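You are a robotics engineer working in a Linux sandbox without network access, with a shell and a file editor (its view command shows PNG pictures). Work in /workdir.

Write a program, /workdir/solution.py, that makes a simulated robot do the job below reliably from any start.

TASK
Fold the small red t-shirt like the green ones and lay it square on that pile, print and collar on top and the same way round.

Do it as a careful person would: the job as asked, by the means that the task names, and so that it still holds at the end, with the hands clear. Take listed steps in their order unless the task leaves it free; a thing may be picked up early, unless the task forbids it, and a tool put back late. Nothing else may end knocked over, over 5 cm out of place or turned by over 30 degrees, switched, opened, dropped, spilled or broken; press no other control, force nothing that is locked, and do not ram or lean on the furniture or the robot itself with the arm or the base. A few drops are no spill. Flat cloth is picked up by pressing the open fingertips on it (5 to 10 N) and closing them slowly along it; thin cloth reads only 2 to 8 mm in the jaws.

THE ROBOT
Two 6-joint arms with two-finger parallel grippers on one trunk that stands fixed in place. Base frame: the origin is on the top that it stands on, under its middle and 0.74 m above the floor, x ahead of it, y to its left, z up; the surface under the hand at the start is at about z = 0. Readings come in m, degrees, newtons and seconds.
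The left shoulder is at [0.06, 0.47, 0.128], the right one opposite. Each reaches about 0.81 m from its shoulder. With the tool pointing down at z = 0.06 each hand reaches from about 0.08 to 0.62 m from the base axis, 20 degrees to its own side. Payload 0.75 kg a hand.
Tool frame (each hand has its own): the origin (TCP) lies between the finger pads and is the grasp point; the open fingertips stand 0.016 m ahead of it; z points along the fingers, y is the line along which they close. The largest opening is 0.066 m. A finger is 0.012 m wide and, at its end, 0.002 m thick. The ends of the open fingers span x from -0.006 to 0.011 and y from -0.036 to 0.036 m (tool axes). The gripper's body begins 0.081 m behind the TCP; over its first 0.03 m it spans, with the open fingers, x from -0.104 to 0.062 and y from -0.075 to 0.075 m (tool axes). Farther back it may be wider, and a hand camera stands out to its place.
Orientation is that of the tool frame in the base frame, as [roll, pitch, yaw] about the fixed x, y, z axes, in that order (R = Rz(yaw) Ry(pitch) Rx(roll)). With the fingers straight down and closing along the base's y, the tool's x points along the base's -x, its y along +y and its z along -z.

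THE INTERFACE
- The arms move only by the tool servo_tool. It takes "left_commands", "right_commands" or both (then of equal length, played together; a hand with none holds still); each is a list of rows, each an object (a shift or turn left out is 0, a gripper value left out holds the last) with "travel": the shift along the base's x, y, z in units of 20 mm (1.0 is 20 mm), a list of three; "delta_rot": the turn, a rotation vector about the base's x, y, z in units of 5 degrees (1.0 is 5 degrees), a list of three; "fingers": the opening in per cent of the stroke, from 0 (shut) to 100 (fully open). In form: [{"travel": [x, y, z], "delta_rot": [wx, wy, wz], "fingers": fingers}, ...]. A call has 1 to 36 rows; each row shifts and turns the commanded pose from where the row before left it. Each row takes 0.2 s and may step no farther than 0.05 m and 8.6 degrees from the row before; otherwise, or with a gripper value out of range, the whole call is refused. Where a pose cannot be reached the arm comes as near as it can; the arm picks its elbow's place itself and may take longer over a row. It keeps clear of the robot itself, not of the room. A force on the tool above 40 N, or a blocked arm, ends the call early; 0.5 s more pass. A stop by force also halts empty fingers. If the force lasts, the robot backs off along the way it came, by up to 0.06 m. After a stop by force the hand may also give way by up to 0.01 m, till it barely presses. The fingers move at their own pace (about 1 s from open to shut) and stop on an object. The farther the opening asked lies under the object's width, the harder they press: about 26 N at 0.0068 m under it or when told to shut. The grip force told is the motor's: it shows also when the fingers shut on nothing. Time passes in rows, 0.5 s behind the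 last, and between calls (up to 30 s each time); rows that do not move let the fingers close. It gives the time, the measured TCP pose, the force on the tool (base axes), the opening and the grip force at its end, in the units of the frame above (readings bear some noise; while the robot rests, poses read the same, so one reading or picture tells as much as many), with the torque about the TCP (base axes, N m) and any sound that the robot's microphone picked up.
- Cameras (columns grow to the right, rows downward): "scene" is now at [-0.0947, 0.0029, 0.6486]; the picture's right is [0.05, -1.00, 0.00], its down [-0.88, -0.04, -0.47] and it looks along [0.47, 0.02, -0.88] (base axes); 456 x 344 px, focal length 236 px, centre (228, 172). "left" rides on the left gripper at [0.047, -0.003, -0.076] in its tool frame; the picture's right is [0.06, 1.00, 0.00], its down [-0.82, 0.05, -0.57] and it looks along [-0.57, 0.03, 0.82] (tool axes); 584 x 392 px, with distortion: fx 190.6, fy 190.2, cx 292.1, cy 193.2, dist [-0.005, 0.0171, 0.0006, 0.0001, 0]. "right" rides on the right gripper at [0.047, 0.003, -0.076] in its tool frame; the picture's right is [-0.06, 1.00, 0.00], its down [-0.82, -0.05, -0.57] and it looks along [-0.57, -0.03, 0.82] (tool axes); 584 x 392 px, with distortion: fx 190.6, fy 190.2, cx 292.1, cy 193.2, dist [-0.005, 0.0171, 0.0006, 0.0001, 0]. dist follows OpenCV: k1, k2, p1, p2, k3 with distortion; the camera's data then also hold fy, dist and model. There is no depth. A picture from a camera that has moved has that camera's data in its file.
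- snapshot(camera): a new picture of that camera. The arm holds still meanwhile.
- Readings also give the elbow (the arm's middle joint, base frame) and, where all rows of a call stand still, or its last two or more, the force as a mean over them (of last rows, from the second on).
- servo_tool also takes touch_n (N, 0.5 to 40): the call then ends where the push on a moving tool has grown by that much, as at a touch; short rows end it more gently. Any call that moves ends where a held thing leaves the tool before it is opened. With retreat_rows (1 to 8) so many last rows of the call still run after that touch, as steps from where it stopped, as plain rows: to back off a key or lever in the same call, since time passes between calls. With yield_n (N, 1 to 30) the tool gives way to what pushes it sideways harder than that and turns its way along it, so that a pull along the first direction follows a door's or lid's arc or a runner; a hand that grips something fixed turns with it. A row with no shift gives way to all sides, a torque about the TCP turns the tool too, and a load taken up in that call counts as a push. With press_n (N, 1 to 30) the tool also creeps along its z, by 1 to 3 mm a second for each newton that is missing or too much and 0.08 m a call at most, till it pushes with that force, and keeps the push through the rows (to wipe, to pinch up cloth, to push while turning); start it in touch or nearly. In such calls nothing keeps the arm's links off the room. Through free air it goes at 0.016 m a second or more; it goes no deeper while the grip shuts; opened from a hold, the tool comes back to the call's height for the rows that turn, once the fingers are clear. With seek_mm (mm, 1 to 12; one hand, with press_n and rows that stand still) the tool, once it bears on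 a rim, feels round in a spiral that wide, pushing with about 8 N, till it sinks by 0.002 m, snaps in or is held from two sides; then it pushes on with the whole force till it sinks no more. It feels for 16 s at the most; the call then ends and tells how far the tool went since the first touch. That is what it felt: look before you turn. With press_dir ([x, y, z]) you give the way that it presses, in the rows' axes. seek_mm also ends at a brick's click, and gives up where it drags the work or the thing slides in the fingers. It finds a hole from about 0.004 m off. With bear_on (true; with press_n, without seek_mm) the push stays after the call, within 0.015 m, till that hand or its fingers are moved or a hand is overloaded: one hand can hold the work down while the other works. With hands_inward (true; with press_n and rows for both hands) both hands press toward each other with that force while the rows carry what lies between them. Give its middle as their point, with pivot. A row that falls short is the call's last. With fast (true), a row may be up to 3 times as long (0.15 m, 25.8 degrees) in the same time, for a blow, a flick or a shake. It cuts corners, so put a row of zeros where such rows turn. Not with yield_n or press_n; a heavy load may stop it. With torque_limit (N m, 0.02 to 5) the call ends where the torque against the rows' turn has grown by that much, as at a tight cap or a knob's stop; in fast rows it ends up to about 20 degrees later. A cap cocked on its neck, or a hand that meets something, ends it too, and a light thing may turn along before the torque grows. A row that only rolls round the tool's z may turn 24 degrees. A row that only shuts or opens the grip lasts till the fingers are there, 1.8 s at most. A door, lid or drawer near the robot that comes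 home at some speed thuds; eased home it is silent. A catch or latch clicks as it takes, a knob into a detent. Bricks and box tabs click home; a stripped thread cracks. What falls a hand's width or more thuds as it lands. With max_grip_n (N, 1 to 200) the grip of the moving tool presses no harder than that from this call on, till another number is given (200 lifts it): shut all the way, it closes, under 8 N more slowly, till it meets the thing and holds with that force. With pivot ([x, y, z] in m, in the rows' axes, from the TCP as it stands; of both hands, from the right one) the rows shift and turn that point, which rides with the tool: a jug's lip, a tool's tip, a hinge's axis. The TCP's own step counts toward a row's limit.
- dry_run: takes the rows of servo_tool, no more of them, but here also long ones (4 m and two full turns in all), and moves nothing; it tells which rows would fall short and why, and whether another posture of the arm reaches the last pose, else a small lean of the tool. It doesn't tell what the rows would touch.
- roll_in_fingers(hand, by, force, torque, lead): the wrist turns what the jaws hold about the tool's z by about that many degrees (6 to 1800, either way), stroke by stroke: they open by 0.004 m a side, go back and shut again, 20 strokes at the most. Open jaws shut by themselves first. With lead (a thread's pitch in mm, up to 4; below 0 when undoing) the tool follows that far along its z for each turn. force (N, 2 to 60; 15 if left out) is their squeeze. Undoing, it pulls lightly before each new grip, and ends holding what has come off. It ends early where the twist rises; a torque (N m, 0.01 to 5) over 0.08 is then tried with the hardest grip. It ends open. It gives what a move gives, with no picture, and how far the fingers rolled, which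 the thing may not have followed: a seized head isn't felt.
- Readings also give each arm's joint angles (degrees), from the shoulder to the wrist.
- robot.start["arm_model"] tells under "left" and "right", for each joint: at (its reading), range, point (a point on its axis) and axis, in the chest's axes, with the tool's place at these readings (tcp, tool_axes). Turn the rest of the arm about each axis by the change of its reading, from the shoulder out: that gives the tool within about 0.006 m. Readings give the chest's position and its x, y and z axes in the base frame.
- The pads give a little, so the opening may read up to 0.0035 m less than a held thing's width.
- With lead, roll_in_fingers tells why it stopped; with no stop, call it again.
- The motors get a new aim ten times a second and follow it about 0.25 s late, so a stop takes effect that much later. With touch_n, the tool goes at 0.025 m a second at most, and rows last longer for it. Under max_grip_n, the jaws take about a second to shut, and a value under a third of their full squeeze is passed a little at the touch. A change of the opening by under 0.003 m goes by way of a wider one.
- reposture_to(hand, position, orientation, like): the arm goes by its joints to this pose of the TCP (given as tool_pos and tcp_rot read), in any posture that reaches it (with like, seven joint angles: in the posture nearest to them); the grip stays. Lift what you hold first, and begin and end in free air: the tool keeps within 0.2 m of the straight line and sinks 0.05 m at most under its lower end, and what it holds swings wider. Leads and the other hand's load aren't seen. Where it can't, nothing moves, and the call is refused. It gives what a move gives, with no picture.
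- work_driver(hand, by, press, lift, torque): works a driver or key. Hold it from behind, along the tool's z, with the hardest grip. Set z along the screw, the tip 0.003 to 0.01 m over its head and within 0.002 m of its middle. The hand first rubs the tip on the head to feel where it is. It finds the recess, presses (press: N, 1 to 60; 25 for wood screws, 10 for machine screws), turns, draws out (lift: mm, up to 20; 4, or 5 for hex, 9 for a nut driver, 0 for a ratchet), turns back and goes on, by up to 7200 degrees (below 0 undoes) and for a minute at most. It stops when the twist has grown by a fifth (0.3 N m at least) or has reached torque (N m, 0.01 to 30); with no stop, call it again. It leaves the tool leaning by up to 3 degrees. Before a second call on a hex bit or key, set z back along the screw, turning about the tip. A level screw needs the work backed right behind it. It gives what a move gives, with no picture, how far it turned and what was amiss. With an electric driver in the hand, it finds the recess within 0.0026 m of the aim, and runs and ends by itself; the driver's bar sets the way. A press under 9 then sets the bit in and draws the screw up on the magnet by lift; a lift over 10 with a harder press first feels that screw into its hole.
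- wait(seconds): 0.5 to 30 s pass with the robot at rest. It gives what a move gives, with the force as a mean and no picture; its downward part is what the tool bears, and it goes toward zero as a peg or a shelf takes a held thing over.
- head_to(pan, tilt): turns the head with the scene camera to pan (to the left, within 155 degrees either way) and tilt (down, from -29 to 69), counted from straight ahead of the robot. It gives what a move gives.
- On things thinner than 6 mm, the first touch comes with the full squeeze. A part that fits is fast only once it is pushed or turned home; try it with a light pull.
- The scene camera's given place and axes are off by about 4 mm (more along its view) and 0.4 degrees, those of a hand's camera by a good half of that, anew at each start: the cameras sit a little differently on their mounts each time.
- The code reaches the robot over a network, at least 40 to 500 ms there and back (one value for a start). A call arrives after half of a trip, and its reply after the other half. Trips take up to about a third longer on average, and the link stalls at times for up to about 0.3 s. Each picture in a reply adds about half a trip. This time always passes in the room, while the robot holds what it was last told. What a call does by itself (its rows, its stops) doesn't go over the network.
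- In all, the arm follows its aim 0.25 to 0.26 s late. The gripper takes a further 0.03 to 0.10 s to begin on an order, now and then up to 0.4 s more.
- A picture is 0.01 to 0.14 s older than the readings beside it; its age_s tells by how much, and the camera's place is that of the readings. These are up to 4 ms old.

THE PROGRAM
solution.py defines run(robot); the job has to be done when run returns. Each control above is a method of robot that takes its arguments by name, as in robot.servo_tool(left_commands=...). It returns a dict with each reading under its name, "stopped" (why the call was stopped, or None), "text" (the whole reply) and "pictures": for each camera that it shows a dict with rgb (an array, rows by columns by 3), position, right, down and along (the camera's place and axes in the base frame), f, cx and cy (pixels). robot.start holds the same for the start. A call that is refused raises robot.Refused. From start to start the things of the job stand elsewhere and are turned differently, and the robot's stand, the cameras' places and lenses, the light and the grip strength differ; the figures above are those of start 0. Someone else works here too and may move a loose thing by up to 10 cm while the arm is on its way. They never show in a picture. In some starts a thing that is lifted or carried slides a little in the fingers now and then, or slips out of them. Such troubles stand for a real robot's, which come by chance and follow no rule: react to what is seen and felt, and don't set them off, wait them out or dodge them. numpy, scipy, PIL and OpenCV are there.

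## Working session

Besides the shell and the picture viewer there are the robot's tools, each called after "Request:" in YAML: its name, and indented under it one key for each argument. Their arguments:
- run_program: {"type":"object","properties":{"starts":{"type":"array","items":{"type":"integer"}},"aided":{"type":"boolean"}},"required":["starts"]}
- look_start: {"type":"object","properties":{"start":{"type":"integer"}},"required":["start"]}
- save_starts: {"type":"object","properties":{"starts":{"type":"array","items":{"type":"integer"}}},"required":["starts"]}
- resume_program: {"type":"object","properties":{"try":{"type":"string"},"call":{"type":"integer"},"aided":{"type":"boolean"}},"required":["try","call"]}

Start 0 reads:
clock: 0.0
left_tool_pos: [0.3109, 0.1684, 0.2784]
left_tcp_rot: [179.3, -0.5, 179.9]
left_contact_force: [0.9, 0.6, 0.0]
left_moment: [-0.01, -0.01, -0.02]
left_width: 0.066
left_finger_force: 0.0
left_joint angles: [50.3, 8.3, 0.0, 69.8, 0.0, 102.8, 50.1]
left_elbow: [0.1252, 0.391, 0.416]
right_tool_pos: [0.3143, -0.1598, 0.2652]
right_tcp_rot: [-179.5, -0.4, -179.7]
right_contact_force: [-0.6, 0.8, 0.3]
right_moment: [-0.01, -0.01, 0.01]
right_width: 0.066
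right_finger_force: 0.0
right_joint angles: [50.7, 9.4, 0.0, 70.9, 0.0, 100.4, 50.4]
right_elbow: [0.1279, -0.387, 0.4139]
chest position: [-0.0, 0.0, 0.128]
chest axes: [[1.0, 0.0004, 0.0], [-0.0004, 1.0, 0.0], [0.0, 0.0, 1.0]]
head pan, tilt: [2.7, 61.7]
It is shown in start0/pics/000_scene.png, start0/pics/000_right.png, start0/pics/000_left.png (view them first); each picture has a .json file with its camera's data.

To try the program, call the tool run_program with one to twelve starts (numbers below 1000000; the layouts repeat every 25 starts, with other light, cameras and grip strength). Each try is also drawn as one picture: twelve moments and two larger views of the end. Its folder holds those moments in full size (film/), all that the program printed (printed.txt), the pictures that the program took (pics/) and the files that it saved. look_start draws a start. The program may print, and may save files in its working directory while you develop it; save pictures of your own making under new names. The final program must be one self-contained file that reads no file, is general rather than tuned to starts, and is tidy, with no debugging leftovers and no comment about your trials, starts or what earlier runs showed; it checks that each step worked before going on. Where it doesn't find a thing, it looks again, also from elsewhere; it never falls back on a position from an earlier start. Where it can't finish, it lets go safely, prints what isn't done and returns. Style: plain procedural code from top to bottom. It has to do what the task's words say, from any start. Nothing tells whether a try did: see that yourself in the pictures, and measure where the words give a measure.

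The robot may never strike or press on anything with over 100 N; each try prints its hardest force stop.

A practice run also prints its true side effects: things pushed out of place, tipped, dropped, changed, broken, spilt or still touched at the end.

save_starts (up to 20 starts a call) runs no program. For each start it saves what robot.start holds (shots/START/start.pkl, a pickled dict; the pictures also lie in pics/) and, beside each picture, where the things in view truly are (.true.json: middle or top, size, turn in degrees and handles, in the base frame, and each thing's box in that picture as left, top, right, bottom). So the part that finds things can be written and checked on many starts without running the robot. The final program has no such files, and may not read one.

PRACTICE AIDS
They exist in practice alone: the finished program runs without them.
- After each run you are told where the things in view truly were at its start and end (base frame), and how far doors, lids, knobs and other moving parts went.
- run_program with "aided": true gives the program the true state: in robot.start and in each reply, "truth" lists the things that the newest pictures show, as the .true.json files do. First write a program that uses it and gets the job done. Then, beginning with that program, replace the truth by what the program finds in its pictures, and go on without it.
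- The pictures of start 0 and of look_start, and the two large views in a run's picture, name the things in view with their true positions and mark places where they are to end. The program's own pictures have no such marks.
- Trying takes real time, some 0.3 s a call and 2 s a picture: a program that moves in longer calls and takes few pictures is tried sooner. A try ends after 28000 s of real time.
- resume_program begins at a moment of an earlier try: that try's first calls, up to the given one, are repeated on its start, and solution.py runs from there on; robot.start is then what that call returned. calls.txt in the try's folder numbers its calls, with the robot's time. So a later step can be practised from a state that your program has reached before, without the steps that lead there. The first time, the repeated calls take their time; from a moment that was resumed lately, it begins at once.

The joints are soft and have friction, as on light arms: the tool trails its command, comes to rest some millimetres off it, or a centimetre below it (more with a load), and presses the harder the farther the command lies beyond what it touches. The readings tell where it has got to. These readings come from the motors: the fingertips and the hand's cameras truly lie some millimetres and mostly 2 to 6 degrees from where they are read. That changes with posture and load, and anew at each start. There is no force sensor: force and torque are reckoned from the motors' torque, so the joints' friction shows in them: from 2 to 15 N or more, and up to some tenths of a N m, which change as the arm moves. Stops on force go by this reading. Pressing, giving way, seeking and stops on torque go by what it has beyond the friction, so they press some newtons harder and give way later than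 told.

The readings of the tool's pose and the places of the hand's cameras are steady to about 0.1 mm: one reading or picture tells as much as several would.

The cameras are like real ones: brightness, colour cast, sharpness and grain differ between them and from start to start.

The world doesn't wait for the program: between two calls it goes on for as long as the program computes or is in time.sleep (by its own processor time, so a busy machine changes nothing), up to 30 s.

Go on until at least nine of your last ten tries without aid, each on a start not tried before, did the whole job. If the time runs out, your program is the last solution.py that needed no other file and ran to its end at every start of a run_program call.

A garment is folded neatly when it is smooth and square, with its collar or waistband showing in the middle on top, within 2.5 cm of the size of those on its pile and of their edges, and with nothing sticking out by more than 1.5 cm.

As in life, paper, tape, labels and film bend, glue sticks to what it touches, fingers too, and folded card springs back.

```bash
cd /workdir; ls -laR . | head -50; cat start0/pics/*.json; nproc; free -g; python3 -V
```

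```text
.:
total 16
drwxr-xr-x  4 agent agent 4096 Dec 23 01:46 .
drwxr-xr-x 22 root  root  4096 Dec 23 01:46 ..
drwxr-xr-x  2 agent agent 4096 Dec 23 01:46 pics
drwxr-xr-x  3 agent agent 4096 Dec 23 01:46 start0

./pics:
total 8
drwxr-xr-x 2 agent agent 4096 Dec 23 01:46 .
drwxr-xr-x 4 agent agent 4096 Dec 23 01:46 ..

./start0:
total 12
drwxr-xr-x 3 agent agent 4096 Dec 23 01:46 .
drwxr-xr-x 4 agent agent 4096 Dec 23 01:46 ..
drwxr-xr-x 2 agent agent 4096 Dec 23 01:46 pics

./start0/pics:
total 836
drwxr-xr-x 2 agent agent   4096 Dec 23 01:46 .
drwxr-xr-x 3 agent agent   4096 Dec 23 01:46 ..
-rw-r--r-- 1 agent agent    274 Jan  1  1970 000_left.json
-rw-r--r-- 1 agent agent 307036 Jan  1  1970 000_left.png
-rw-r--r-- 1 agent agent    275 Jan  1  1970 000_right.json
-rw-r--r-- 1 agent agent 300464 Jan  1  1970 000_right.png
-rw-r--r-- 1 agent agent    199 Jan  1  1970 000_scene.json
-rw-r--r-- 1 agent agent 222063 Jan  1  1970 000_scene.png
{"position": [0.265, 0.1637, 0.3545], "right": [-0.0576, 0.9983, 0.0128], "down": [0.8215, 0.0401, 0.5687], "along": [0.5672, 0.0431, -0.8225], "f": 190.6, "cx": 292.1, "cy": 193.2, "fy": 190.2, "dist": [-0.005, 0.0171, 0.0006, 0.0001, 0], "model": "radial", "age_s": 0.035}{"position": [0.2683, -0.1566, 0.3413], "right": [0.055, 0.9985, -0.0098], "down": [0.8206, -0.0396, 0.57], "along": [0.5688, -0.0394, -0.8215], "f": 190.6, "cx": 292.1, "cy": 193.2, "fy": 190.2, "dist": [-0.005, 0.0171, 0.0006, 0.0001, 0], "model": "radial", "age_s": 0.048}{"position": [-0.0947, 0.0029, 0.6486], "right": [0.0466, -0.9989, 0.0], "down": [-0.8792, -0.0411, -0.4746], "along": [0.4741, 0.0221, -0.8802], "f": 235.7, "cx": 228.0, "cy": 172.0, "age_s": 0.046}2
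               total        used        free      shared  buff/cache   available
Mem:               3           0           3           0           0           3
Swap:              0           0           0
Python 3.13.15
```

View /workdir/start0/pics/000_scene.png

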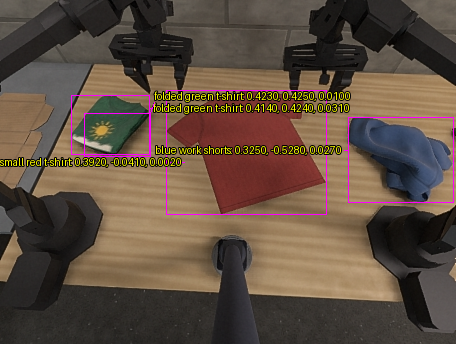

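View /workdir/start0/pics/000_right.png

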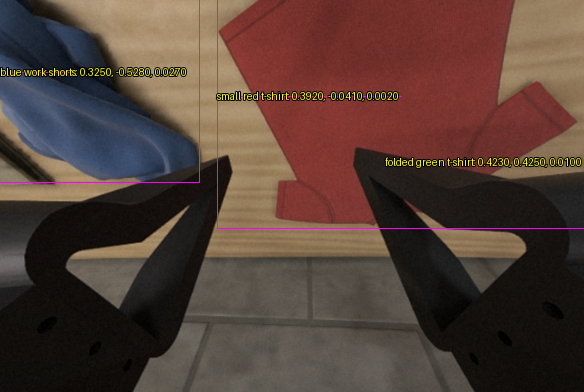

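View /workdir/start0/pics/000_left.png

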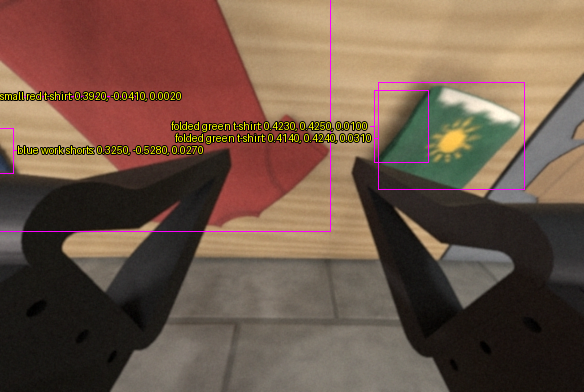

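Request:
save_starts:
  starts: [0,1,2,3,4,5,6,7,8,9,10,11,12]

```text
shots/0: start.pkl, pics/000_scene.true.json, pics/000_right.true.json, pics/000_left.true.json
shots/1: start.pkl, pics/000_scene.true.json, pics/000_right.true.json, pics/000_left.true.json
shots/2: start.pkl, pics/000_scene.true.json, pics/000_right.true.json, pics/000_left.true.json
shots/3: start.pkl, pics/000_scene.true.json, pics/000_right.true.json, pics/000_left.true.json
shots/4: start.pkl, pics/000_scene.true.json, pics/000_right.true.json, pics/000_left.true.json
shots/5: start.pkl, pics/000_scene.true.json, pics/000_right.true.json, pics/000_left.true.json
shots/6: start.pkl, pics/000_scene.true.json, pics/000_right.true.json, pics/000_left.true.json
shots/7: start.pkl, pics/000_scene.true.json, pics/000_right.true.json, pics/000_left.true.json
shots/8: start.pkl, pics/000_scene.true.json, pics/000_right.true.json, pics/000_left.true.json
shots/9: start.pkl, pics/000_scene.true.json, pics/000_right.true.json, pics/000_left.true.json
shots/10: start.pkl, pics/000_scene.true.json, pics/000_right.true.json, pics/000_left.true.json
shots/11: start.pkl, pics/000_scene.true.json, pics/000_right.true.json, pics/000_left.true.json
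shots/12: start.pkl, pics/000_scene.true.json, pics/000_right.true.json, pics/000_left.true.json
```

Request:
look_start:
  start: 1

```text
clock: 0.0
left_tool_pos: [0.3718, 0.1882, 0.2058]
left_tcp_rot: [179.3, -0.7, 179.8]
left_contact_force: [-0.3, 0.0, -0.4]
left_moment: [-0.02, 0.0, 0.01]
left_width: 0.0659
left_finger_force: 0.1
left_joint angles: [42.1, 12.7, 0.0, 77.7, 0.0, 90.6, 41.8]
left_elbow: [0.1519, 0.3869, 0.4081]
right_tool_pos: [0.3141, -0.1605, 0.2635]
right_tcp_rot: [-179.5, -0.4, -179.7]
right_contact_force: [0.8, -0.2, 0.1]
right_moment: [-0.03, 0.0, 0.04]
right_width: 0.0659
right_finger_force: 0.1
right_joint angles: [50.6, 9.2, 0.0, 71.6, 0.0, 100.0, 50.3]
right_elbow: [0.1281, -0.3879, 0.415]
chest position: [0.0001, -0.0001, 0.128]
chest axes: [[1.0, 0.0004, 0.0], [-0.0004, 1.0, 0.0], [0.0, 0.0, 1.0]]
head pan, tilt: [-4.8, 60.0]
pictures: runs/002_start1/pics/000_scene.png, runs/002_start1/pics/000_right.png, runs/002_start1/pics/000_left.png
```

```bash
cd /workdir; ls shots/0 shots/0/pics; cat shots/0/pics/000_scene.true.json; python3 -c "
import pickle
s=pickle.load(open('shots/0/start.pkl','rb'))
for k,v in s.items():
    if k=='pictures':
        for c,p in v.items(): print(c,{a:(b if a!='rgb' else b.shape) for a,b in p.items()})
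    else: print(k,repr(v))
"
python3 -c "
import pickle,cv2,numpy as np
ims=[pickle.load(open(f'shots/{i}/start.pkl','rb'))['pictures']['scene']['rgb'] for i in range(12)]
g=np.vstack([np.hstack(ims[i*4:i*4+4]) for i in range(3)])
cv2.imwrite('pics/all.png',g[:,:,::-1])
"; pip list 2>/dev/null
```

```text
shots/0:
pics
start.pkl

shots/0/pics:
000_left.json
000_left.png
000_left.true.json
000_right.json
000_right.png
000_right.true.json
000_scene.json
000_scene.png
000_scene.true.json
{"time_s": 0.0, "things": [{"name": "small red t-shirt", "centre": [0.392, -0.041, 0.002], "corners": [[0.117, 0.035, 0.002], [0.232, -0.277, 0.002], [0.587, -0.238, 0.003], [0.412, 0.236, 0.003]], "top_z": 0.008, "own_corners": [[0.232, -0.277, 0.002], [0.117, 0.035, 0.002], [0.412, 0.236, 0.003], [0.587, -0.238, 0.003]], "lies_open": 1.0, "neck": [0.582, 0.029, 0.002], "box": [166, 90, 326, 214]}, {"name": "folded green t-shirt", "centre": [0.414, 0.424, 0.031], "size": [0.189, 0.229, 0.021], "yaw": -108.0, "tilt": 0, "foot_top_z": [0.021, 0.042], "box": [71, 95, 149, 154]}, {"name": "folded green t-shirt", "centre": [0.423, 0.425, 0.01], "size": [0.189, 0.229, 0.021], "yaw": -110.0, "tilt": 0, "foot_top_z": [-0.002, 0.022], "box": [84, 113, 150, 156]}, {"name": "blue work shorts", "centre": [0.325, -0.528, 0.027], "corners": [[0.174, -0.526, 0.021], [0.345, -0.684, 0.014], [0.487, -0.422, 0.006], [0.393, -0.375, 0.002]], "top_z": 0.086, "own_corners": [[0.363, -0.485, 0.002], [0.236, -0.49, 0.001], [0.296, -0.487, 0.013], [0.325, -0.439, 0.001]], "lies_open": 0.24, "neck": [0.184, -0.504, 0.034], "box": [348, 117, 453, 202]}]}stopped None
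text 'clock: 0.0\nleft_tool_pos: [0.3109, 0.1684, 0.2784]\nleft_tcp_rot: [179.3, -0.5, 179.9]\nleft_contact_force: [0.9, 0.6, 0.0]\nleft_moment: [-0.01, -0.01, -0.02]\nleft_width: 0.066\nleft_finger_force: 0.0\nleft_joint angles: [50.3, 8.3, 0.0, 69.8, 0.0, 102.8, 50.1]\nleft_elbow: [0.1252, 0.391, 0.416]\nright_tool_pos: [0.3143, -0.1598, 0.2652]\nright_tcp_rot: [-179.5, -0.4, -179.7]\nright_contact_force: [-0.6, 0.8, 0.3]\nright_moment: [-0.01, -0.01, 0.01]\nright_width: 0.066\nright_finger_force: 0.0\nright_joint angles: [50.7, 9.4, 0.0, 70.9, 0.0, 100.4, 50.4]\nright_elbow: [0.1279, -0.387, 0.4139]\nchest position: [-0.0, 0.0, 0.128]\nchest axes: [[1.0, 0.0004, 0.0], [-0.0004, 1.0, 0.0], [0.0, 0.0, 1.0]]\nhead pan, tilt: [2.7, 61.7]'
clock 0.0
left_tool_pos [0.3109, 0.1684, 0.2784]
left_tcp_rot [179.3, -0.5, 179.9]
left_contact_force [0.9, 0.6, 0.0]
left_moment [-0.01, -0.01, -0.02]
left_width 0.066
left_finger_force 0.0
left_joint angles [50.3, 8.3, 0.0, 69.8, 0.0, 102.8, 50.1]
left_elbow [0.1252, 0.391, 0.416]
right_tool_pos [0.3143, -0.1598, 0.2652]
right_tcp_rot [-179.5, -0.4, -179.7]
right_contact_force [-0.6, 0.8, 0.3]
right_moment [-0.01, -0.01, 0.01]
right_width 0.066
right_finger_force 0.0
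right_joint angles [50.7, 9.4, 0.0, 70.9, 0.0, 100.4, 50.4]
right_elbow [0.1279, -0.387, 0.4139]
chest position [-0.0, 0.0, 0.128]
chest axes [[1.0, 0.0004, 0.0], [-0.0004, 1.0, 0.0], [0.0, 0.0, 1.0]]
head pan, tilt [2.7, 61.7]
scene {'position': array([-0.0947,  0.0029,  0.6486]), 'right': array([ 0.0466, -0.9989,  0.    ]), 'down': array([-0.8792, -0.0411, -0.4746]), 'along': array([ 0.4741,  0.0221, -0.8802]), 'f': 235.7, 'cx': 228.0, 'cy': 172.0, 'age_s': 0.046, 'rgb': (344, 456, 3)}
right {'position': array([ 0.2683, -0.1566,  0.3413]), 'right': array([ 0.055 ,  0.9985, -0.0098]), 'down': array([ 0.8206, -0.0396,  0.57  ]), 'along': array([ 0.5688, -0.0394, -0.8215]), 'f': 190.6, 'cx': 292.1, 'cy': 193.2, 'fy': 190.2, 'dist': array([-0.005 ,  0.0171,  0.0006,  0.0001,  0.    ]), 'model': 'radial', 'age_s': 0.048, 'rgb': (392, 584, 3)}
left {'position': array([0.265 , 0.1637, 0.3545]), 'right': array([-0.0576,  0.9983,  0.0128]), 'down': array([0.8215, 0.0401, 0.5687]), 'along': array([ 0.5672,  0.0431, -0.8225]), 'f': 190.6, 'cx': 292.1, 'cy': 193.2, 'fy': 190.2, 'dist': array([-0.005 ,  0.0171,  0.0006,  0.0001,  0.    ]), 'model': 'radial', 'age_s': 0.035, 'rgb': (392, 584, 3)}
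arm_model {'left': {'at': [50.27, 8.29, 0.0, 69.82, -0.03, 102.79, 50.07], 'range': [[-175.0, 175.0], [-104.0, 70.0], [0.0, 0.0], [2.0, 178.0], [-175.0, 175.0], [-105.0, 126.0], [-175.0, 175.0]], 'point': [[0.06, 0.47, -0.048], [0.06, 0.47, 0.0], [0.06, 0.47, 0.0], [0.1253, 0.3914, 0.2883], [0.2504, 0.2409, 0.3295], [0.313, 0.1657, 0.3501], [0.3119, 0.167, 0.2454]], 'axis': [[0.0, 0.0, -1.0], [0.769, 0.6392, 0.0], [0.0, 0.0, 0.0], [0.769, 0.6392, 0.0], [-0.6255, 0.7525, -0.2061], [0.769, 0.6393, 0.0004], [0.0097, -0.0124, 0.9999]], 'slides': [False, False, False, False, False, False, False], 'tcp': [0.3111, 0.1681, 0.1504], 'tool_axes': [[-1.0, 0.0026, 0.0089], [0.0027, 0.9999, 0.0123], [-0.0089, 0.0124, -0.9999]]}, 'right': {'at': [50.67, 9.36, 0.0, 70.93, 0.02, 100.38, 50.37], 'range': [[-175.0, 175.0], [-104.0, 70.0], [0.0, 0.0], [2.0, 178.0], [-175.0, 175.0], [-105.0, 126.0], [-175.0, 175.0]], 'point': [[0.06, -0.47, -0.048], [0.06, -0.47, 0.0], [0.06, -0.47, 0.0], [0.1282, -0.3868, 0.2863], [0.2531, -0.2343, 0.3201], [0.3156, -0.158, 0.3369], [0.3148, -0.159, 0.2322]], 'axis': [[0.0, 0.0, 1.0], [-0.7735, 0.6337, 0.0], [0.0, 0.0, 0.0], [-0.7735, 0.6337, 0.0], [0.6247, 0.7625, 0.1685], [-0.7736, 0.6337, 0.0004], [-0.0078, -0.0089, -0.9999]], 'slides': [False, False, False, False, False, False, False], 'tcp': [0.3141, -0.1598, 0.1372], 'tool_axes': [[-1.0, -0.0045, 0.007], [-0.0046, 1.0, -0.0089], [-0.007, -0.0089, -0.9999]]}}
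```

View /workdir/pics/all.png

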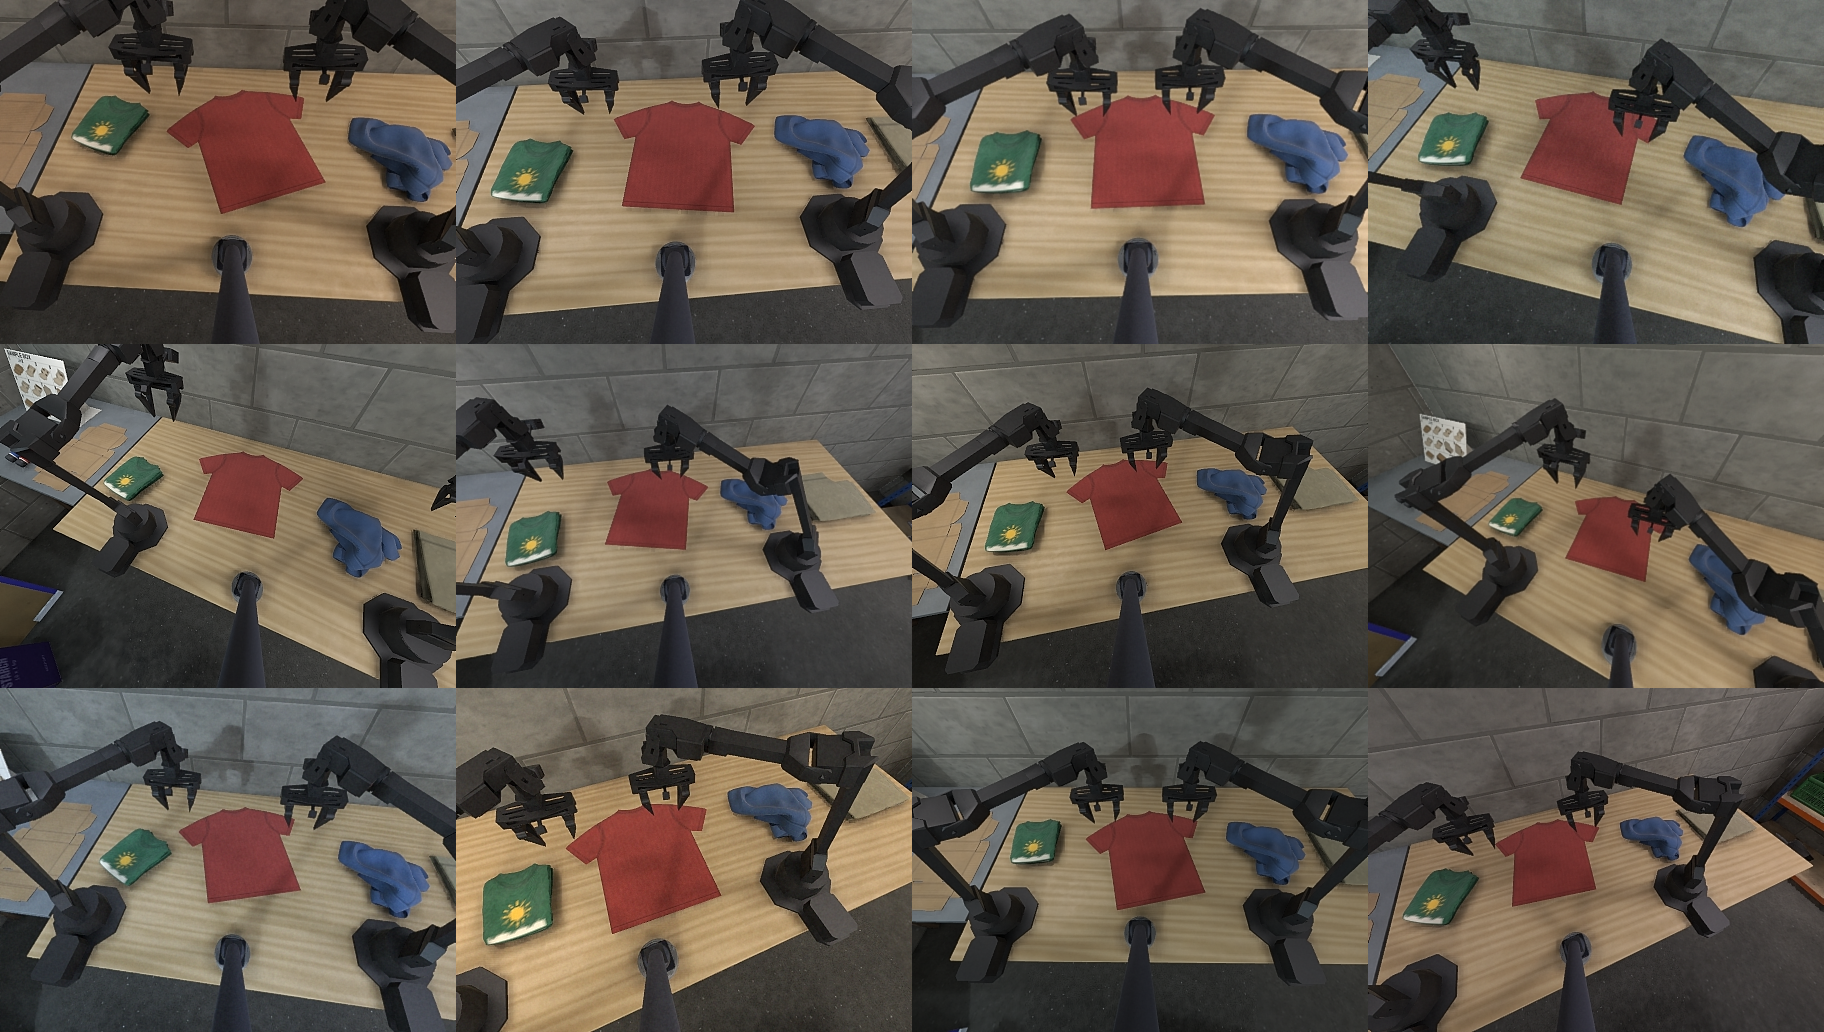

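```bash
cd /workdir; cat > dump.py <<'E'
import json,pickle,numpy as np
for i in range(13):
    t=json.load(open(f'shots/{i}/pics/000_scene.true.json'))
    s=pickle.load(open(f'shots/{i}/start.pkl','rb'))
    print(i,s['left_tool_pos'],s['left_tcp_rot'],s['right_tool_pos'],s['right_tcp_rot'],s['head pan, tilt'],s['pictures']['scene']['position'],s['pictures']['scene']['f'],s['chest position'],s['arm_model']['left']['point'][1],s['pictures']['left']['f'])
    for th in t['things']:
        if 'red' in th['name']:
            c=np.array(th['own_corners'])
            hem=c[1]-c[0]; m=(c[0]+c[1])/2; n=np.array(th['neck'])
            print('   red',th['centre'],'hemw %.3f len %.3f span %.3f ang %.1f'%(np.linalg.norm(hem),np.linalg.norm(n-m),np.linalg.norm(c[2]-c[3]),np.degrees(np.arctan2(*(n-m)[[1,0]]))),th['own_corners'],th['neck'])
        elif 'green' in th['name']: print('   green',th['centre'],th['size'],th['yaw'],th['foot_top_z'])
        else: print('   ',th['name'],th['centre'],th.get('corners'))
E
python3 dump.py
cat > rect.py <<'E'
import numpy as np,cv2,pickle
def project(p,P):
    d=np.asarray(P,float)-np.asarray(p['position'])
    z=d@np.asarray(p['along']); z=np.where(z>1e-3,z,1e-3)
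    x=d@np.asarray(p['right'])/z; y=d@np.asarray(p['down'])/z
    if 'dist' in p:
        k1,k2,p1,p2,k3=p['dist']; r=x*x+y*y; g=1+k1*r+k2*r*r+k3*r**3
        x,y=x*g+2*p1*x*y+p2*(r+2*x*x),y*g+p1*(r+2*y*y)+2*p2*x*y
    return np.stack([p['cx']+p['f']*x,p['cy']+p.get('fy',p['f'])*y],-1)
def top(p,z=0,x0=0.0,x1=0.75,y0=-0.5,y1=0.7,res=0.001):
    xs=np.arange(x1,x0,-res); ys=np.arange(y1,y0,-res)
    Y,X=np.meshgrid(ys,xs)
    uv=project(p,np.stack([X,Y,np.full_like(X,z)],-1)).astype(np.float32)
    return cv2.remap(p['rgb'],uv[...,0],uv[...,1],cv2.INTER_CUBIC)
E
python3 -c "
from rect import *
s=pickle.load(open('shots/1/start.pkl','rb'))
a=top(s['pictures']['scene']); b=top(s['pictures']['left'],0.04)
cv2.imwrite('pics/t.png',np.vstack([a,b])[:,:,::-1])
"
```

```text
0 [0.3109, 0.1684, 0.2784] [179.3, -0.5, 179.9] [0.3143, -0.1598, 0.2652] [-179.5, -0.4, -179.7] [2.7, 61.7] [-0.0947  0.0029  0.6486] 235.7 [-0.0, 0.0, 0.128] [0.06, 0.47, 0.0] 190.6
   red [0.392, -0.041, 0.002] hemw 0.333 len 0.434 span 0.505 ang 20.2 [[0.232, -0.277, 0.002], [0.117, 0.035, 0.002], [0.412, 0.236, 0.003], [0.587, -0.238, 0.003]] [0.582, 0.029, 0.002]
   green [0.414, 0.424, 0.031] [0.189, 0.229, 0.021] -108.0 [0.021, 0.042]
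   green [0.423, 0.425, 0.01] [0.189, 0.229, 0.021] -110.0 [-0.002, 0.022]
    blue work shorts [0.325, -0.528, 0.027] [[0.174, -0.526, 0.021], [0.345, -0.684, 0.014], [0.487, -0.422, 0.006], [0.393, -0.375, 0.002]]
1 [0.3718, 0.1882, 0.2058] [179.3, -0.7, 179.8] [0.3141, -0.1605, 0.2635] [-179.5, -0.4, -179.7] [-4.8, 60.0] [-0.093  -0.0057  0.6505] 232.7 [0.0001, -0.0001, 0.128] [0.06, 0.47, 0.0] 190.6
   red [0.382, -0.046, 0.002] hemw 0.333 len 0.434 span 0.504 ang -7.7 [[0.13, -0.18, 0.002], [0.175, 0.15, 0.002], [0.529, 0.189, 0.003], [0.462, -0.311, 0.003]] [0.583, -0.073, 0.002]
   green [0.314, 0.426, 0.031] [0.189, 0.229, 0.021] -99.0 [0.021, 0.042]
   green [0.324, 0.423, 0.01] [0.189, 0.229, 0.021] -102.0 [-0.002, 0.022]
    blue work shorts [0.325, -0.528, 0.027] [[0.174, -0.526, 0.021], [0.345, -0.684, 0.014], [0.487, -0.422, 0.006], [0.393, -0.375, 0.002]]
2 [0.3312, 0.1185, 0.2055] [179.3, -0.6, 179.7] [0.3328, -0.116, 0.2056] [-179.3, -0.6, -179.8] [-0.9, 61.2] [-0.0941 -0.001   0.6491] 235.5 [0.0001, 0.0, 0.1281] [0.06, 0.47, 0.0] 190.6
   red [0.38, -0.025, 0.002] hemw 0.333 len 0.435 span 0.505 ang 1.4 [[0.152, -0.197, 0.002], [0.145, 0.136, 0.002], [0.489, 0.23, 0.003], [0.5, -0.275, 0.003]] [0.583, -0.02, 0.002]
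   green [0.303, 0.406, 0.031] [0.189, 0.229, 0.021] -87.0 [0.021, 0.042]
   green [0.314, 0.412, 0.01] [0.189, 0.229, 0.021] -89.0 [-0.002, 0.022]
    blue work shorts [0.325, -0.528, 0.027] [[0.174, -0.526, 0.021], [0.344, -0.684, 0.014], [0.486, -0.423, 0.006], [0.393, -0.375, 0.002]]
3 [0.3285, 0.474, 0.2374] [-179.9, -0.7, 179.8] [0.289, -0.0018, 0.204] [-179.0, -0.5, -179.8] [12.5, 60.1] [-0.0945  0.0145  0.6504] 230.1 [0.0, -0.0001, 0.128] [0.06, 0.47, 0.0] 190.6
   red [0.416, 0.153, 0.002] hemw 0.333 len 0.435 span 0.504 ang -3.6 [[0.175, 0.001, 0.002], [0.195, 0.333, 0.002], [0.546, 0.397, 0.003], [0.515, -0.106, 0.003]] [0.619, 0.14, 0.002]
   green [0.29, 0.603, 0.031] [0.189, 0.229, 0.021] -78.0 [0.021, 0.042]
   green [0.3, 0.616, 0.01] [0.189, 0.229, 0.021] -80.0 [-0.002, 0.022]
    blue work shorts [0.325, -0.328, 0.027] [[0.174, -0.326, 0.021], [0.344, -0.484, 0.014], [0.486, -0.223, 0.006], [0.393, -0.175, 0.002]]
4 [0.3343, 0.4132, 0.3264] [179.9, -0.7, 179.9] [0.3959, -0.4706, 0.2033] [-179.9, -0.8, 179.8] [22.3, 60.5] [-0.0983  0.0254  0.65  ] 177.9 [-0.0, 0.0002, 0.128] [0.06, 0.47, 0.0] 190.6
   red [0.422, 0.155, 0.002] hemw 0.334 len 0.434 span 0.504 ang 7.5 [[0.214, -0.041, 0.002], [0.171, 0.29, 0.002], [0.503, 0.42, 0.003], [0.568, -0.08, 0.003]] [0.623, 0.181, 0.002]
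    blue work shorts [0.325, -0.328, 0.027] [[0.174, -0.326, 0.021], [0.344, -0.484, 0.014], [0.486, -0.223, 0.006], [0.393, -0.175, 0.002]]
   green [0.261, 0.639, 0.031] [0.189, 0.229, 0.021] -102.0 [0.021, 0.042]
   green [0.27, 0.637, 0.01] [0.189, 0.229, 0.021] -104.0 [-0.002, 0.022]
5 [0.3648, 0.3465, 0.2632] [179.6, -0.8, 180.0] [0.3497, -0.0495, 0.2291] [-179.2, -0.6, -179.8] [-9.6, 58.6] [-0.0915 -0.0116  0.6512] 171.6 [-0.0, -0.0001, 0.1279] [0.06, 0.47, 0.0] 190.6
   red [0.412, 0.048, 0.002] hemw 0.333 len 0.435 span 0.505 ang -13.0 [[0.149, -0.062, 0.002], [0.224, 0.262, 0.002], [0.58, 0.268, 0.003], [0.467, -0.224, 0.003]] [0.61, 0.002, 0.002]
   green [0.295, 0.535, 0.031] [0.189, 0.229, 0.021] -79.0 [0.021, 0.042]
   green [0.306, 0.547, 0.01] [0.189, 0.229, 0.021] -82.0 [-0.002, 0.022]
    blue work shorts [0.325, -0.428, 0.027] [[0.174, -0.426, 0.021], [0.345, -0.584, 0.014], [0.486, -0.322, 0.006], [0.393, -0.275, 0.002]]
6 [0.3806, 0.1697, 0.2061] [179.3, -0.6, 179.8] [0.3352, -0.109, 0.2332] [-179.2, -0.6, -179.8] [-9.7, 59.6] [-0.0926 -0.0115  0.6497] 178.1 [0.0001, 0.0001, 0.128] [0.06, 0.47, 0.0] 190.6
   red [0.414, -0.04, 0.002] hemw 0.333 len 0.434 span 0.504 ang 11.1 [[0.219, -0.248, 0.002], [0.155, 0.079, 0.002], [0.478, 0.23, 0.003], [0.575, -0.265, 0.003]] [0.613, -0.001, 0.002]
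   green [0.316, 0.422, 0.031] [0.189, 0.229, 0.021] -94.0 [0.021, 0.042]
   green [0.326, 0.421, 0.01] [0.189, 0.229, 0.021] -97.0 [-0.002, 0.022]
7 [0.2909, 0.3009, 0.3274] [179.5, -0.5, 179.9] [0.2894, 0.0108, 0.2047] [-179.3, -0.4, -179.8] [23.4, 47.9] [-0.0868  0.0317  0.6662] 174.2 [0.0, -0.0001, 0.1279] [0.06, 0.47, 0.0] 190.6
   red [0.439, 0.158, 0.002] hemw 0.333 len 0.435 span 0.505 ang 6.3 [[0.227, -0.033, 0.002], [0.191, 0.298, 0.002], [0.526, 0.421, 0.003], [0.58, -0.081, 0.003]] [0.641, 0.18, 0.002]
    blue work shorts [0.325, -0.328, 0.027] [[0.174, -0.326, 0.021], [0.345, -0.484, 0.014], [0.486, -0.222, 0.006], [0.393, -0.175, 0.002]]
   green [0.294, 0.633, 0.031] [0.189, 0.229, 0.021] -87.0 [0.021, 0.042]
8 [0.3613, 0.2081, 0.231] [179.5, -0.7, 179.7] [0.3175, -0.1533, 0.2519] [-179.4, -0.6, -179.8] [7.3, 57.0] [-0.0899  0.009   0.6541] 200.4 [-0.0001, -0.0, 0.128] [0.06, 0.47, 0.0] 190.6
   red [0.417, 0.003, 0.002] hemw 0.333 len 0.434 span 0.505 ang 15.8 [[0.239, -0.221, 0.002], [0.149, 0.1, 0.002], [0.459, 0.277, 0.003], [0.596, -0.209, 0.003]] [0.612, 0.058, 0.002]
   green [0.298, 0.4, 0.031] [0.189, 0.229, 0.021] -120.0 [0.021, 0.042]
   green [0.307, 0.403, 0.01] [0.189, 0.229, 0.021] -122.0 [-0.002, 0.022]
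    blue work shorts [0.325, -0.528, 0.027] [[0.174, -0.526, 0.021], [0.344, -0.684, 0.014], [0.486, -0.423, 0.006], [0.393, -0.375, 0.002]]
9 [0.3279, 0.1297, 0.206] [179.3, -0.5, 179.8] [0.3209, -0.146, 0.2064] [-179.3, -0.6, -179.7] [-22.2, 59.0] [-0.0966 -0.0258  0.6514] 232.2 [-0.0001, -0.0001, 0.128] [0.06, 0.47, 0.0] 190.6
   red [0.341, -0.077, 0.002] hemw 0.333 len 0.435 span 0.504 ang -2.2 [[0.103, -0.235, 0.002], [0.116, 0.098, 0.002], [0.464, 0.17, 0.002], [0.446, -0.334, 0.003]] [0.544, -0.085, 0.002]
   green [0.304, 0.317, 0.031] [0.189, 0.229, 0.021] -92.0 [0.021, 0.042]
   green [0.314, 0.319, 0.01] [0.189, 0.229, 0.021] -94.0 [-0.002, 0.022]
10 [0.3311, 0.1193, 0.2058] [179.3, -0.5, 179.8] [0.3272, -0.1311, 0.2057] [-179.3, -0.6, -179.8] [0.2, 59.6] [-9.230e-02  3.000e-04  6.509e-01] 183.2 [-0.0, -0.0001, 0.1282] [0.06, 0.47, 0.0] 190.6
   red [0.341, -0.033, 0.002] hemw 0.333 len 0.434 span 0.505 ang 11.8 [[0.148, -0.243, 0.002], [0.08, 0.083, 0.002], [0.402, 0.238, 0.003], [0.505, -0.256, 0.003]] [0.539, 0.009, 0.002]
   green [0.371, 0.443, 0.031] [0.189, 0.229, 0.021] -82.0 [0.021, 0.042]
   green [0.383, 0.453, 0.01] [0.189, 0.229, 0.021] -85.0 [-0.002, 0.022]
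    blue work shorts [0.325, -0.528, 0.027] [[0.174, -0.526, 0.021], [0.344, -0.684, 0.014], [0.486, -0.423, 0.006], [0.393, -0.375, 0.002]]
11 [0.3743, 0.1831, 0.2059] [179.3, -0.7, 179.7] [0.3165, -0.1551, 0.2365] [-179.3, -0.5, -179.7] [-22.2, 55.6] [-0.0932 -0.0273  0.6558] 172.6 [-0.0002, -0.0001, 0.128] [0.06, 0.47, 0.0] 190.6
   red [0.437, -0.019, 0.002] hemw 0.333 len 0.434 span 0.505 ang -9.4 [[0.181, -0.145, 0.002], [0.236, 0.183, 0.002], [0.592, 0.211, 0.003], [0.509, -0.287, 0.003]] [0.637, -0.052, 0.002]
   green [0.376, 0.416, 0.031] [0.189, 0.229, 0.021] -118.0 [0.021, 0.042]
   green [0.385, 0.42, 0.01] [0.189, 0.229, 0.021] -121.0 [-0.002, 0.022]
    blue work shorts [0.325, -0.528, 0.027] [[0.174, -0.526, 0.021], [0.344, -0.684, 0.014], [0.486, -0.423, 0.006], [0.393, -0.375, 0.002]]
12 [0.3625, 0.2054, 0.2065] [179.5, -0.7, 179.8] [0.3338, -0.1132, 0.2061] [-179.4, -0.5, -180.0] [4.9, 54.4] [-0.0868  0.0062  0.6574] 195.2 [0.0, 0.0, 0.1279] [0.06, 0.47, 0.0] 190.6
   red [0.378, 0.023, 0.002] hemw 0.333 len 0.435 span 0.505 ang 6.3 [[0.166, -0.168, 0.002], [0.13, 0.163, 0.002], [0.464, 0.286, 0.002], [0.52, -0.216, 0.003]] [0.58, 0.045, 0.002]
   green [0.335, 0.409, 0.031] [0.189, 0.229, 0.021] -117.0 [0.021, 0.042]
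   green [0.343, 0.413, 0.01] [0.189, 0.229, 0.021] -120.0 [-0.002, 0.022]
    blue work shorts [0.325, -0.528, 0.027] [[0.174, -0.526, 0.021], [0.345, -0.684, 0.014], [0.487, -0.422, 0.006], [0.393, -0.375, 0.002]]
```

View /workdir/pics/t.png

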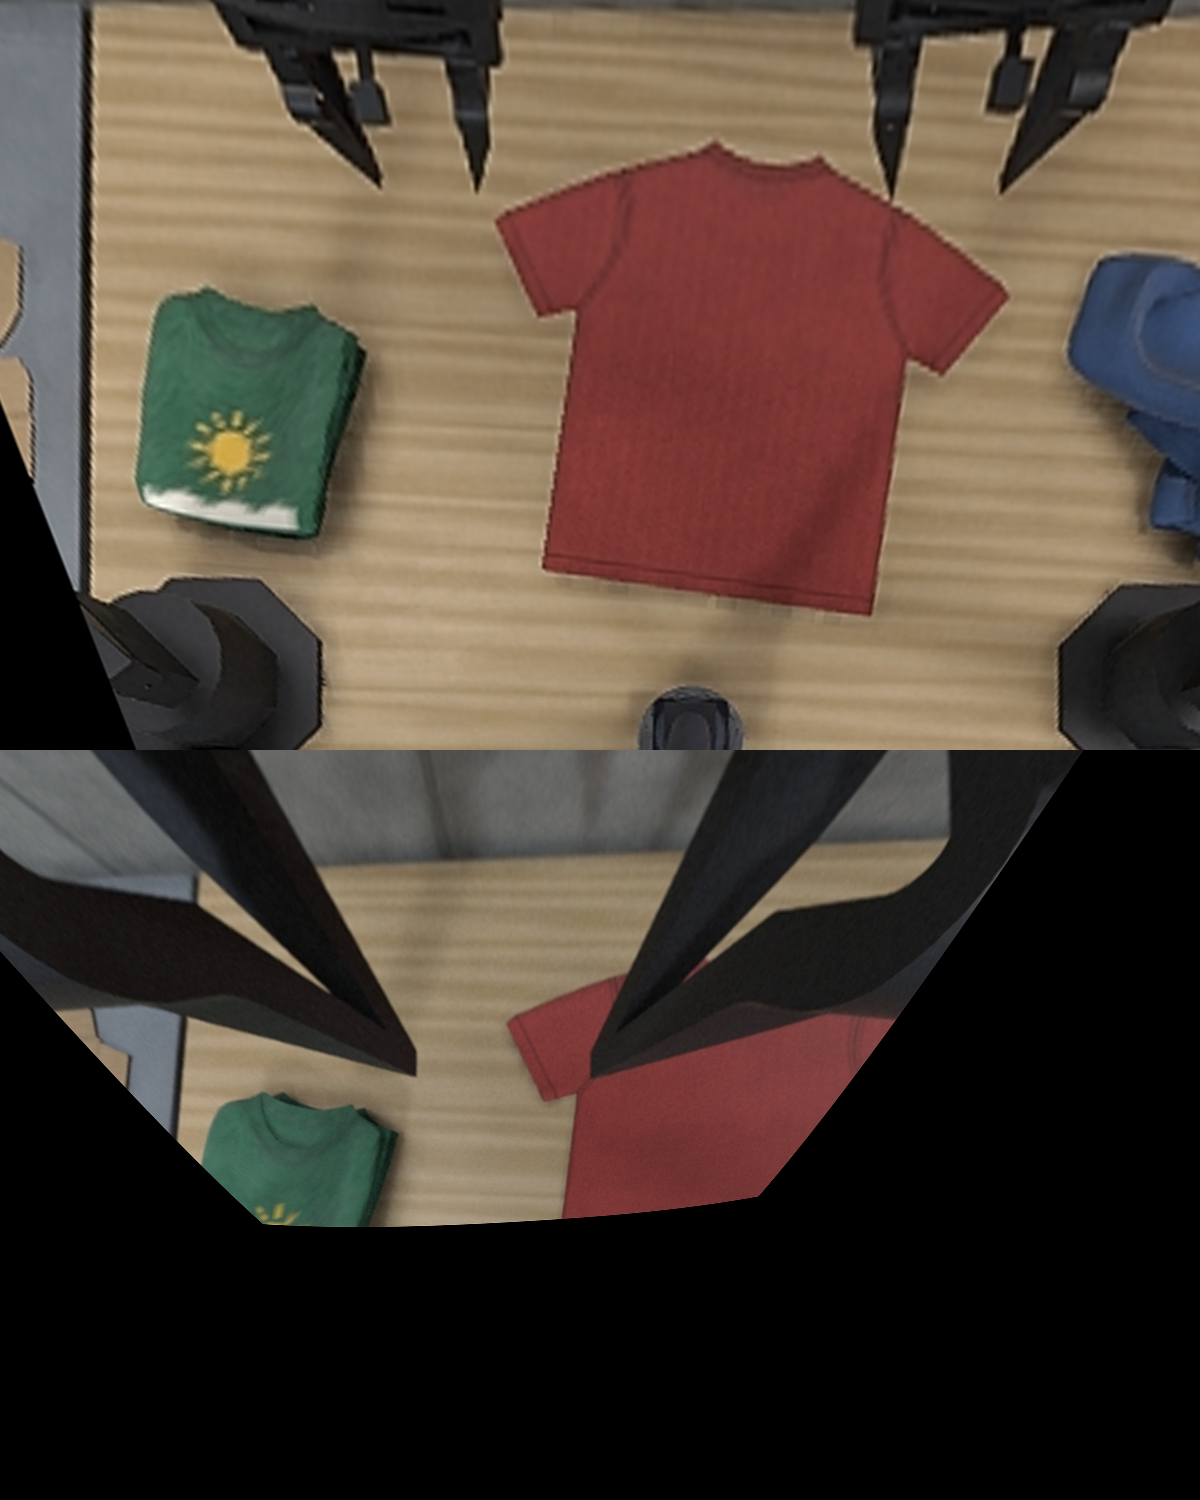

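```bash
cd /workdir; mkdir -p dev; cat > dev/lib0.py <<'E'
import time
import numpy as np, cv2
from scipy.spatial.transform import Rotation as Rot, Slerp
S={}
def note(r):
    S['r']=r
    return r
def pos(h): return np.array(S['r'][h+'_tool_pos'])
def rot(h): return Rot.from_euler('xyz',S['r'][h+'_tcp_rot'],degrees=True)
def show(tag,h):
    r=S['r']
    print(tag,h,'t',r['clock'],'cmd',np.round(S[h][0],4),'pos',r[h+'_tool_pos'],r[h+'_tcp_rot'],'F',r[h+'_contact_force'],'w',r[h+'_width'],r[h+'_finger_force'],'stop',r['stopped'],list(r['pictures']),'real %.1f'%(time.time()-S['t0']),flush=True)
def init(robot):
    S['t0']=time.time(); S['robot']=robot; note(robot.start)
    for h in('left','right'): S[h]=(pos(h),rot(h))
def down(yaw=0,lean=(0,0)):
    R=Rot.from_euler('z',yaw,degrees=True)*Rot.from_matrix(np.diag([-1.,1,-1]))
    return Rot.from_rotvec(np.radians([lean[1],-lean[0],0]))*R
def rows_to(h,p,R=None,step=0.03,fingers=None,n=None):
    p0,R0=S[h]; R=R0 if R is None else R; p=np.array(p,float)
    w=(R*R0.inv()).as_rotvec(degrees=True)
    n=n or int(max(1,np.ceil(np.linalg.norm(p-p0)/step),np.ceil(np.linalg.norm(w)/8)))
    rows=[{'travel':list((p-p0)/n/0.02),'delta_rot':list(w/n/5)} for i in range(n)]
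    if fingers is not None: rows[0]['fingers']=fingers
    S[h]=(p,R)
    return rows
def servo(h,rows,**k):
    return note(S['robot'].servo_tool(**{h+'_commands':rows},**k))
def snap(c):
    return S['robot'].snapshot(camera=c)
E
cat > dev/e1.py <<'E'
def run(robot):
    init(robot)
    servo('right',rows_to('right',[0.3,-0.35,0.25],down())); show('park','right')
    print(S['r']['text'])
    servo('right',[{}]*2); show('still','right')
    servo('right',[{'travel':[0,0,0]}]*2); show('still','right')
    h='left'
    servo(h,rows_to(h,[0.445,0.195,0.06],down(-25),fingers=70)); show('over',h)
    servo(h,[{'travel':[0,0,0]}]*2); show('still',h)
    r=snap('scene'); print(r['text']); print(r.get('truth')); snap('left'); show('snap',h)
    servo(h,rows_to(h,[0.445,0.195,0.0],step=0.005),touch_n=4); show('touch',h); print(S['r']['text'])
    servo(h,[{'fingers':70}]*3+[{'fingers':f} for f in np.linspace(63,0,10)]+[{'fingers':0}]*2,press_n=6); show('pinch',h); print(S['r']['text'])
    snap('left')
    S[h]=(pos(h),rot(h))
    servo(h,rows_to(h,[0.445,0.15,0.11],step=0.015)); show('lift',h)
    snap('scene'); snap('left')
    servo(h,rows_to(h,[0.445,0.07,0.13],down(0,(5,-8)),step=0.015)+rows_to(h,[0.445,-0.01,0.10],down(15,(8,-12)),step=0.015)+rows_to(h,[0.445,-0.05,0.04],down(25,(10,-15)),step=0.015)); show('lay',h)
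    snap('scene'); snap('left')
    servo(h,[{'fingers':70}]*3+rows_to(h,[0.44,-0.05,0.12],step=0.015)+rows_to(h,[0.3,0.35,0.25],down())); show('up',h)
    r=snap('scene'); print(r.get('truth'))
E
cat dev/lib0.py dev/e1.py > solution.py
```

```text
(no output)
```

Request:
run_program:
  starts: [2]
  aided: true

```text
start 2: the program ran to its end; ended at 25 s after 18 calls; force stops 0; side effects: none; picture: runs/003_start2/film.png
truly, at the start (base frame, m): small red t-shirt middle [0.38, -0.025, 0.002], its own corners (two of the hem, then the upper outer ends) [[0.152, -0.197, 0.002], [0.145, 0.136, 0.002], [0.489, 0.23, 0.003], [0.5, -0.275, 0.003]], the middle of its top edge [0.583, -0.02, 0.002], 100% lying open; folded green t-shirt middle [0.303, 0.406, 0.031], turned -87.0 degrees; folded green t-shirt middle [0.314, 0.412, 0.01], turned -89.0 degrees; blue work shorts middle [0.325, -0.528, 0.027], its own corners (two of the hem, then the upper outer ends) [[0.363, -0.485, 0.002], [0.236, -0.49, 0.001], [0.295, -0.488, 0.013], [0.325, -0.439, 0.001]], the middle of its top edge [0.184, -0.504, 0.034], 24% lying open
truly, at the end (base frame, m): small red t-shirt middle [0.389, -0.04, 0.005], its own corners (two of the hem, then the upper outer ends) [[0.159, -0.172, 0.002], [0.185, 0.094, 0.007], [0.444, -0.009, 0.016], [0.502, -0.252, 0.002]], the middle of its top edge [0.585, -0.003, 0.002], 74% lying open; blue work shorts middle [0.325, -0.528, 0.027], its own corners (two of the hem, then the upper outer ends) [[0.363, -0.485, 0.002], [0.236, -0.49, 0.001], [0.295, -0.488, 0.013], [0.325, -0.439, 0.001]], the middle of its top edge [0.184, -0.504, 0.034], 24% lying open
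t the tool's z of: [180.0, -160.0]
chest position: [0.0001, 0.0, 0.1281]
chest axes: [[1.0, 0.0, 0.0001], [0.0, 1.0, 0.0], [-0.0001, 0.0, 1.0]]
head pan, tilt: [-0.9, 61.2]
stopped in row 12 (left hand): the force on the tool changed by as much as was asked; the commanded pose now lies on the row's line, as far along as the tool got
pinch left t 14.8 cmd [0.445 0.195 0.   ] pos [0.4459, 0.1913, 0.0192] [-179.0, 1.4, 154.6] F [-1.8, 1.2, 8.8] w 0.0031 33.1 stop None [] real 65.5
clock: 14.8
left_tool_pos: [0.4459, 0.1913, 0.0192]
left_tcp_rot: [-179.0, 1.4, 154.6]
left_contact_force: [-1.8, 1.2, 8.8]
left_mean force: [-1.36, 0.48, 6.72]
left_moment: [0.08, 0.05, -0.01]
left_width: 0.0031
left_finger_force: 33.1
left_joint angles: [35.5, 30.6, 0.0, 86.6, 0.8, 61.4, 9.6]
left_elbow: [0.2259, 0.352, 0.3559]
right_tool_pos: [0.3029, -0.3499, 0.2518]
right_tcp_rot: [179.8, -0.1, 179.9]
right_contact_force: [0.0, 0.8, 0.5]
right_mean force: [0.39, 0.3, 0.54]
right_moment: [-0.04, 0.05, -0.01]
right_width: 0.0659
right_finger_force: 0.2
right_joint angles: [26.1, -16.6, 0.0, 102.9, 0.3, 93.7, 26.2]
right_elbow: [0.035, -0.4821, 0.4329]
left joints allow a turn about the tool's z of: [180.0, -160.0]
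chest position: [0.0001, 0.0, 0.1281]
chest axes: [[1.0, 0.0, 0.0001], [0.0, 1.0, 0.0001], [-0.0001, -0.0001, 1.0]]
head pan, tilt: [-0.9, 61.2]
lift left t 16.9 cmd [0.445 0.15  0.11 ] pos [0.4446, 0.1541, 0.0945] [-179.3, -0.2, 155.0] F [-2.8, 1.2, -2.0] w 0.0031 33.2 stop None [] real 94.0
lay left t 21.5 cmd [ 0.445 -0.05   0.04 ] pos [0.4463, -0.0442, 0.0304] [-163.7, 2.6, -154.4] F [-0.6, 2.5, 0.6] w 0.0031 32.7 stop None [] real 183.4
up left t 24.7 cmd [0.3  0.35 0.25] pos [0.4423, -0.0442, 0.1019] [-163.3, 2.3, -154.3] F [-1.0, 1.4, 1.0] w 0.0456 0.0 stop None [] real 241.2
[{'name': 'small red t-shirt', 'centre': [0.389, -0.04, 0.005], 'corners': [[0.159, -0.172, 0.002], [0.492, -0.26, 0.003], [0.6, 0.049, 0.002], [0.193, 0.113, 0.013]], 'top_z': 0.033, 'own_corners': [[0.159, -0.172, 0.002], [0.185, 0.094, 0.007], [0.444, -0.009, 0.016], [0.502, -0.252, 0.002]], 'lies_open': 0.74, 'neck': [0.585, -0.003, 0.002]}, {'name': 'blue work shorts', 'centre': [0.325, -0.528, 0.027], 'corners': [[0.174, -0.526, 0.021], [0.344, -0.684, 0.014], [0.486, -0.423, 0.006], [0.393, -0.375, 0.002]], 'top_z': 0.086, 'own_corners': [[0.363, -0.485, 0.002], [0.236, -0.49, 0.001], [0.295, -0.488, 0.013], [0.325, -0.439, 0.001]], 'lies_open': 0.24, 'neck': [0.184, -0.504, 0.034]}]
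```

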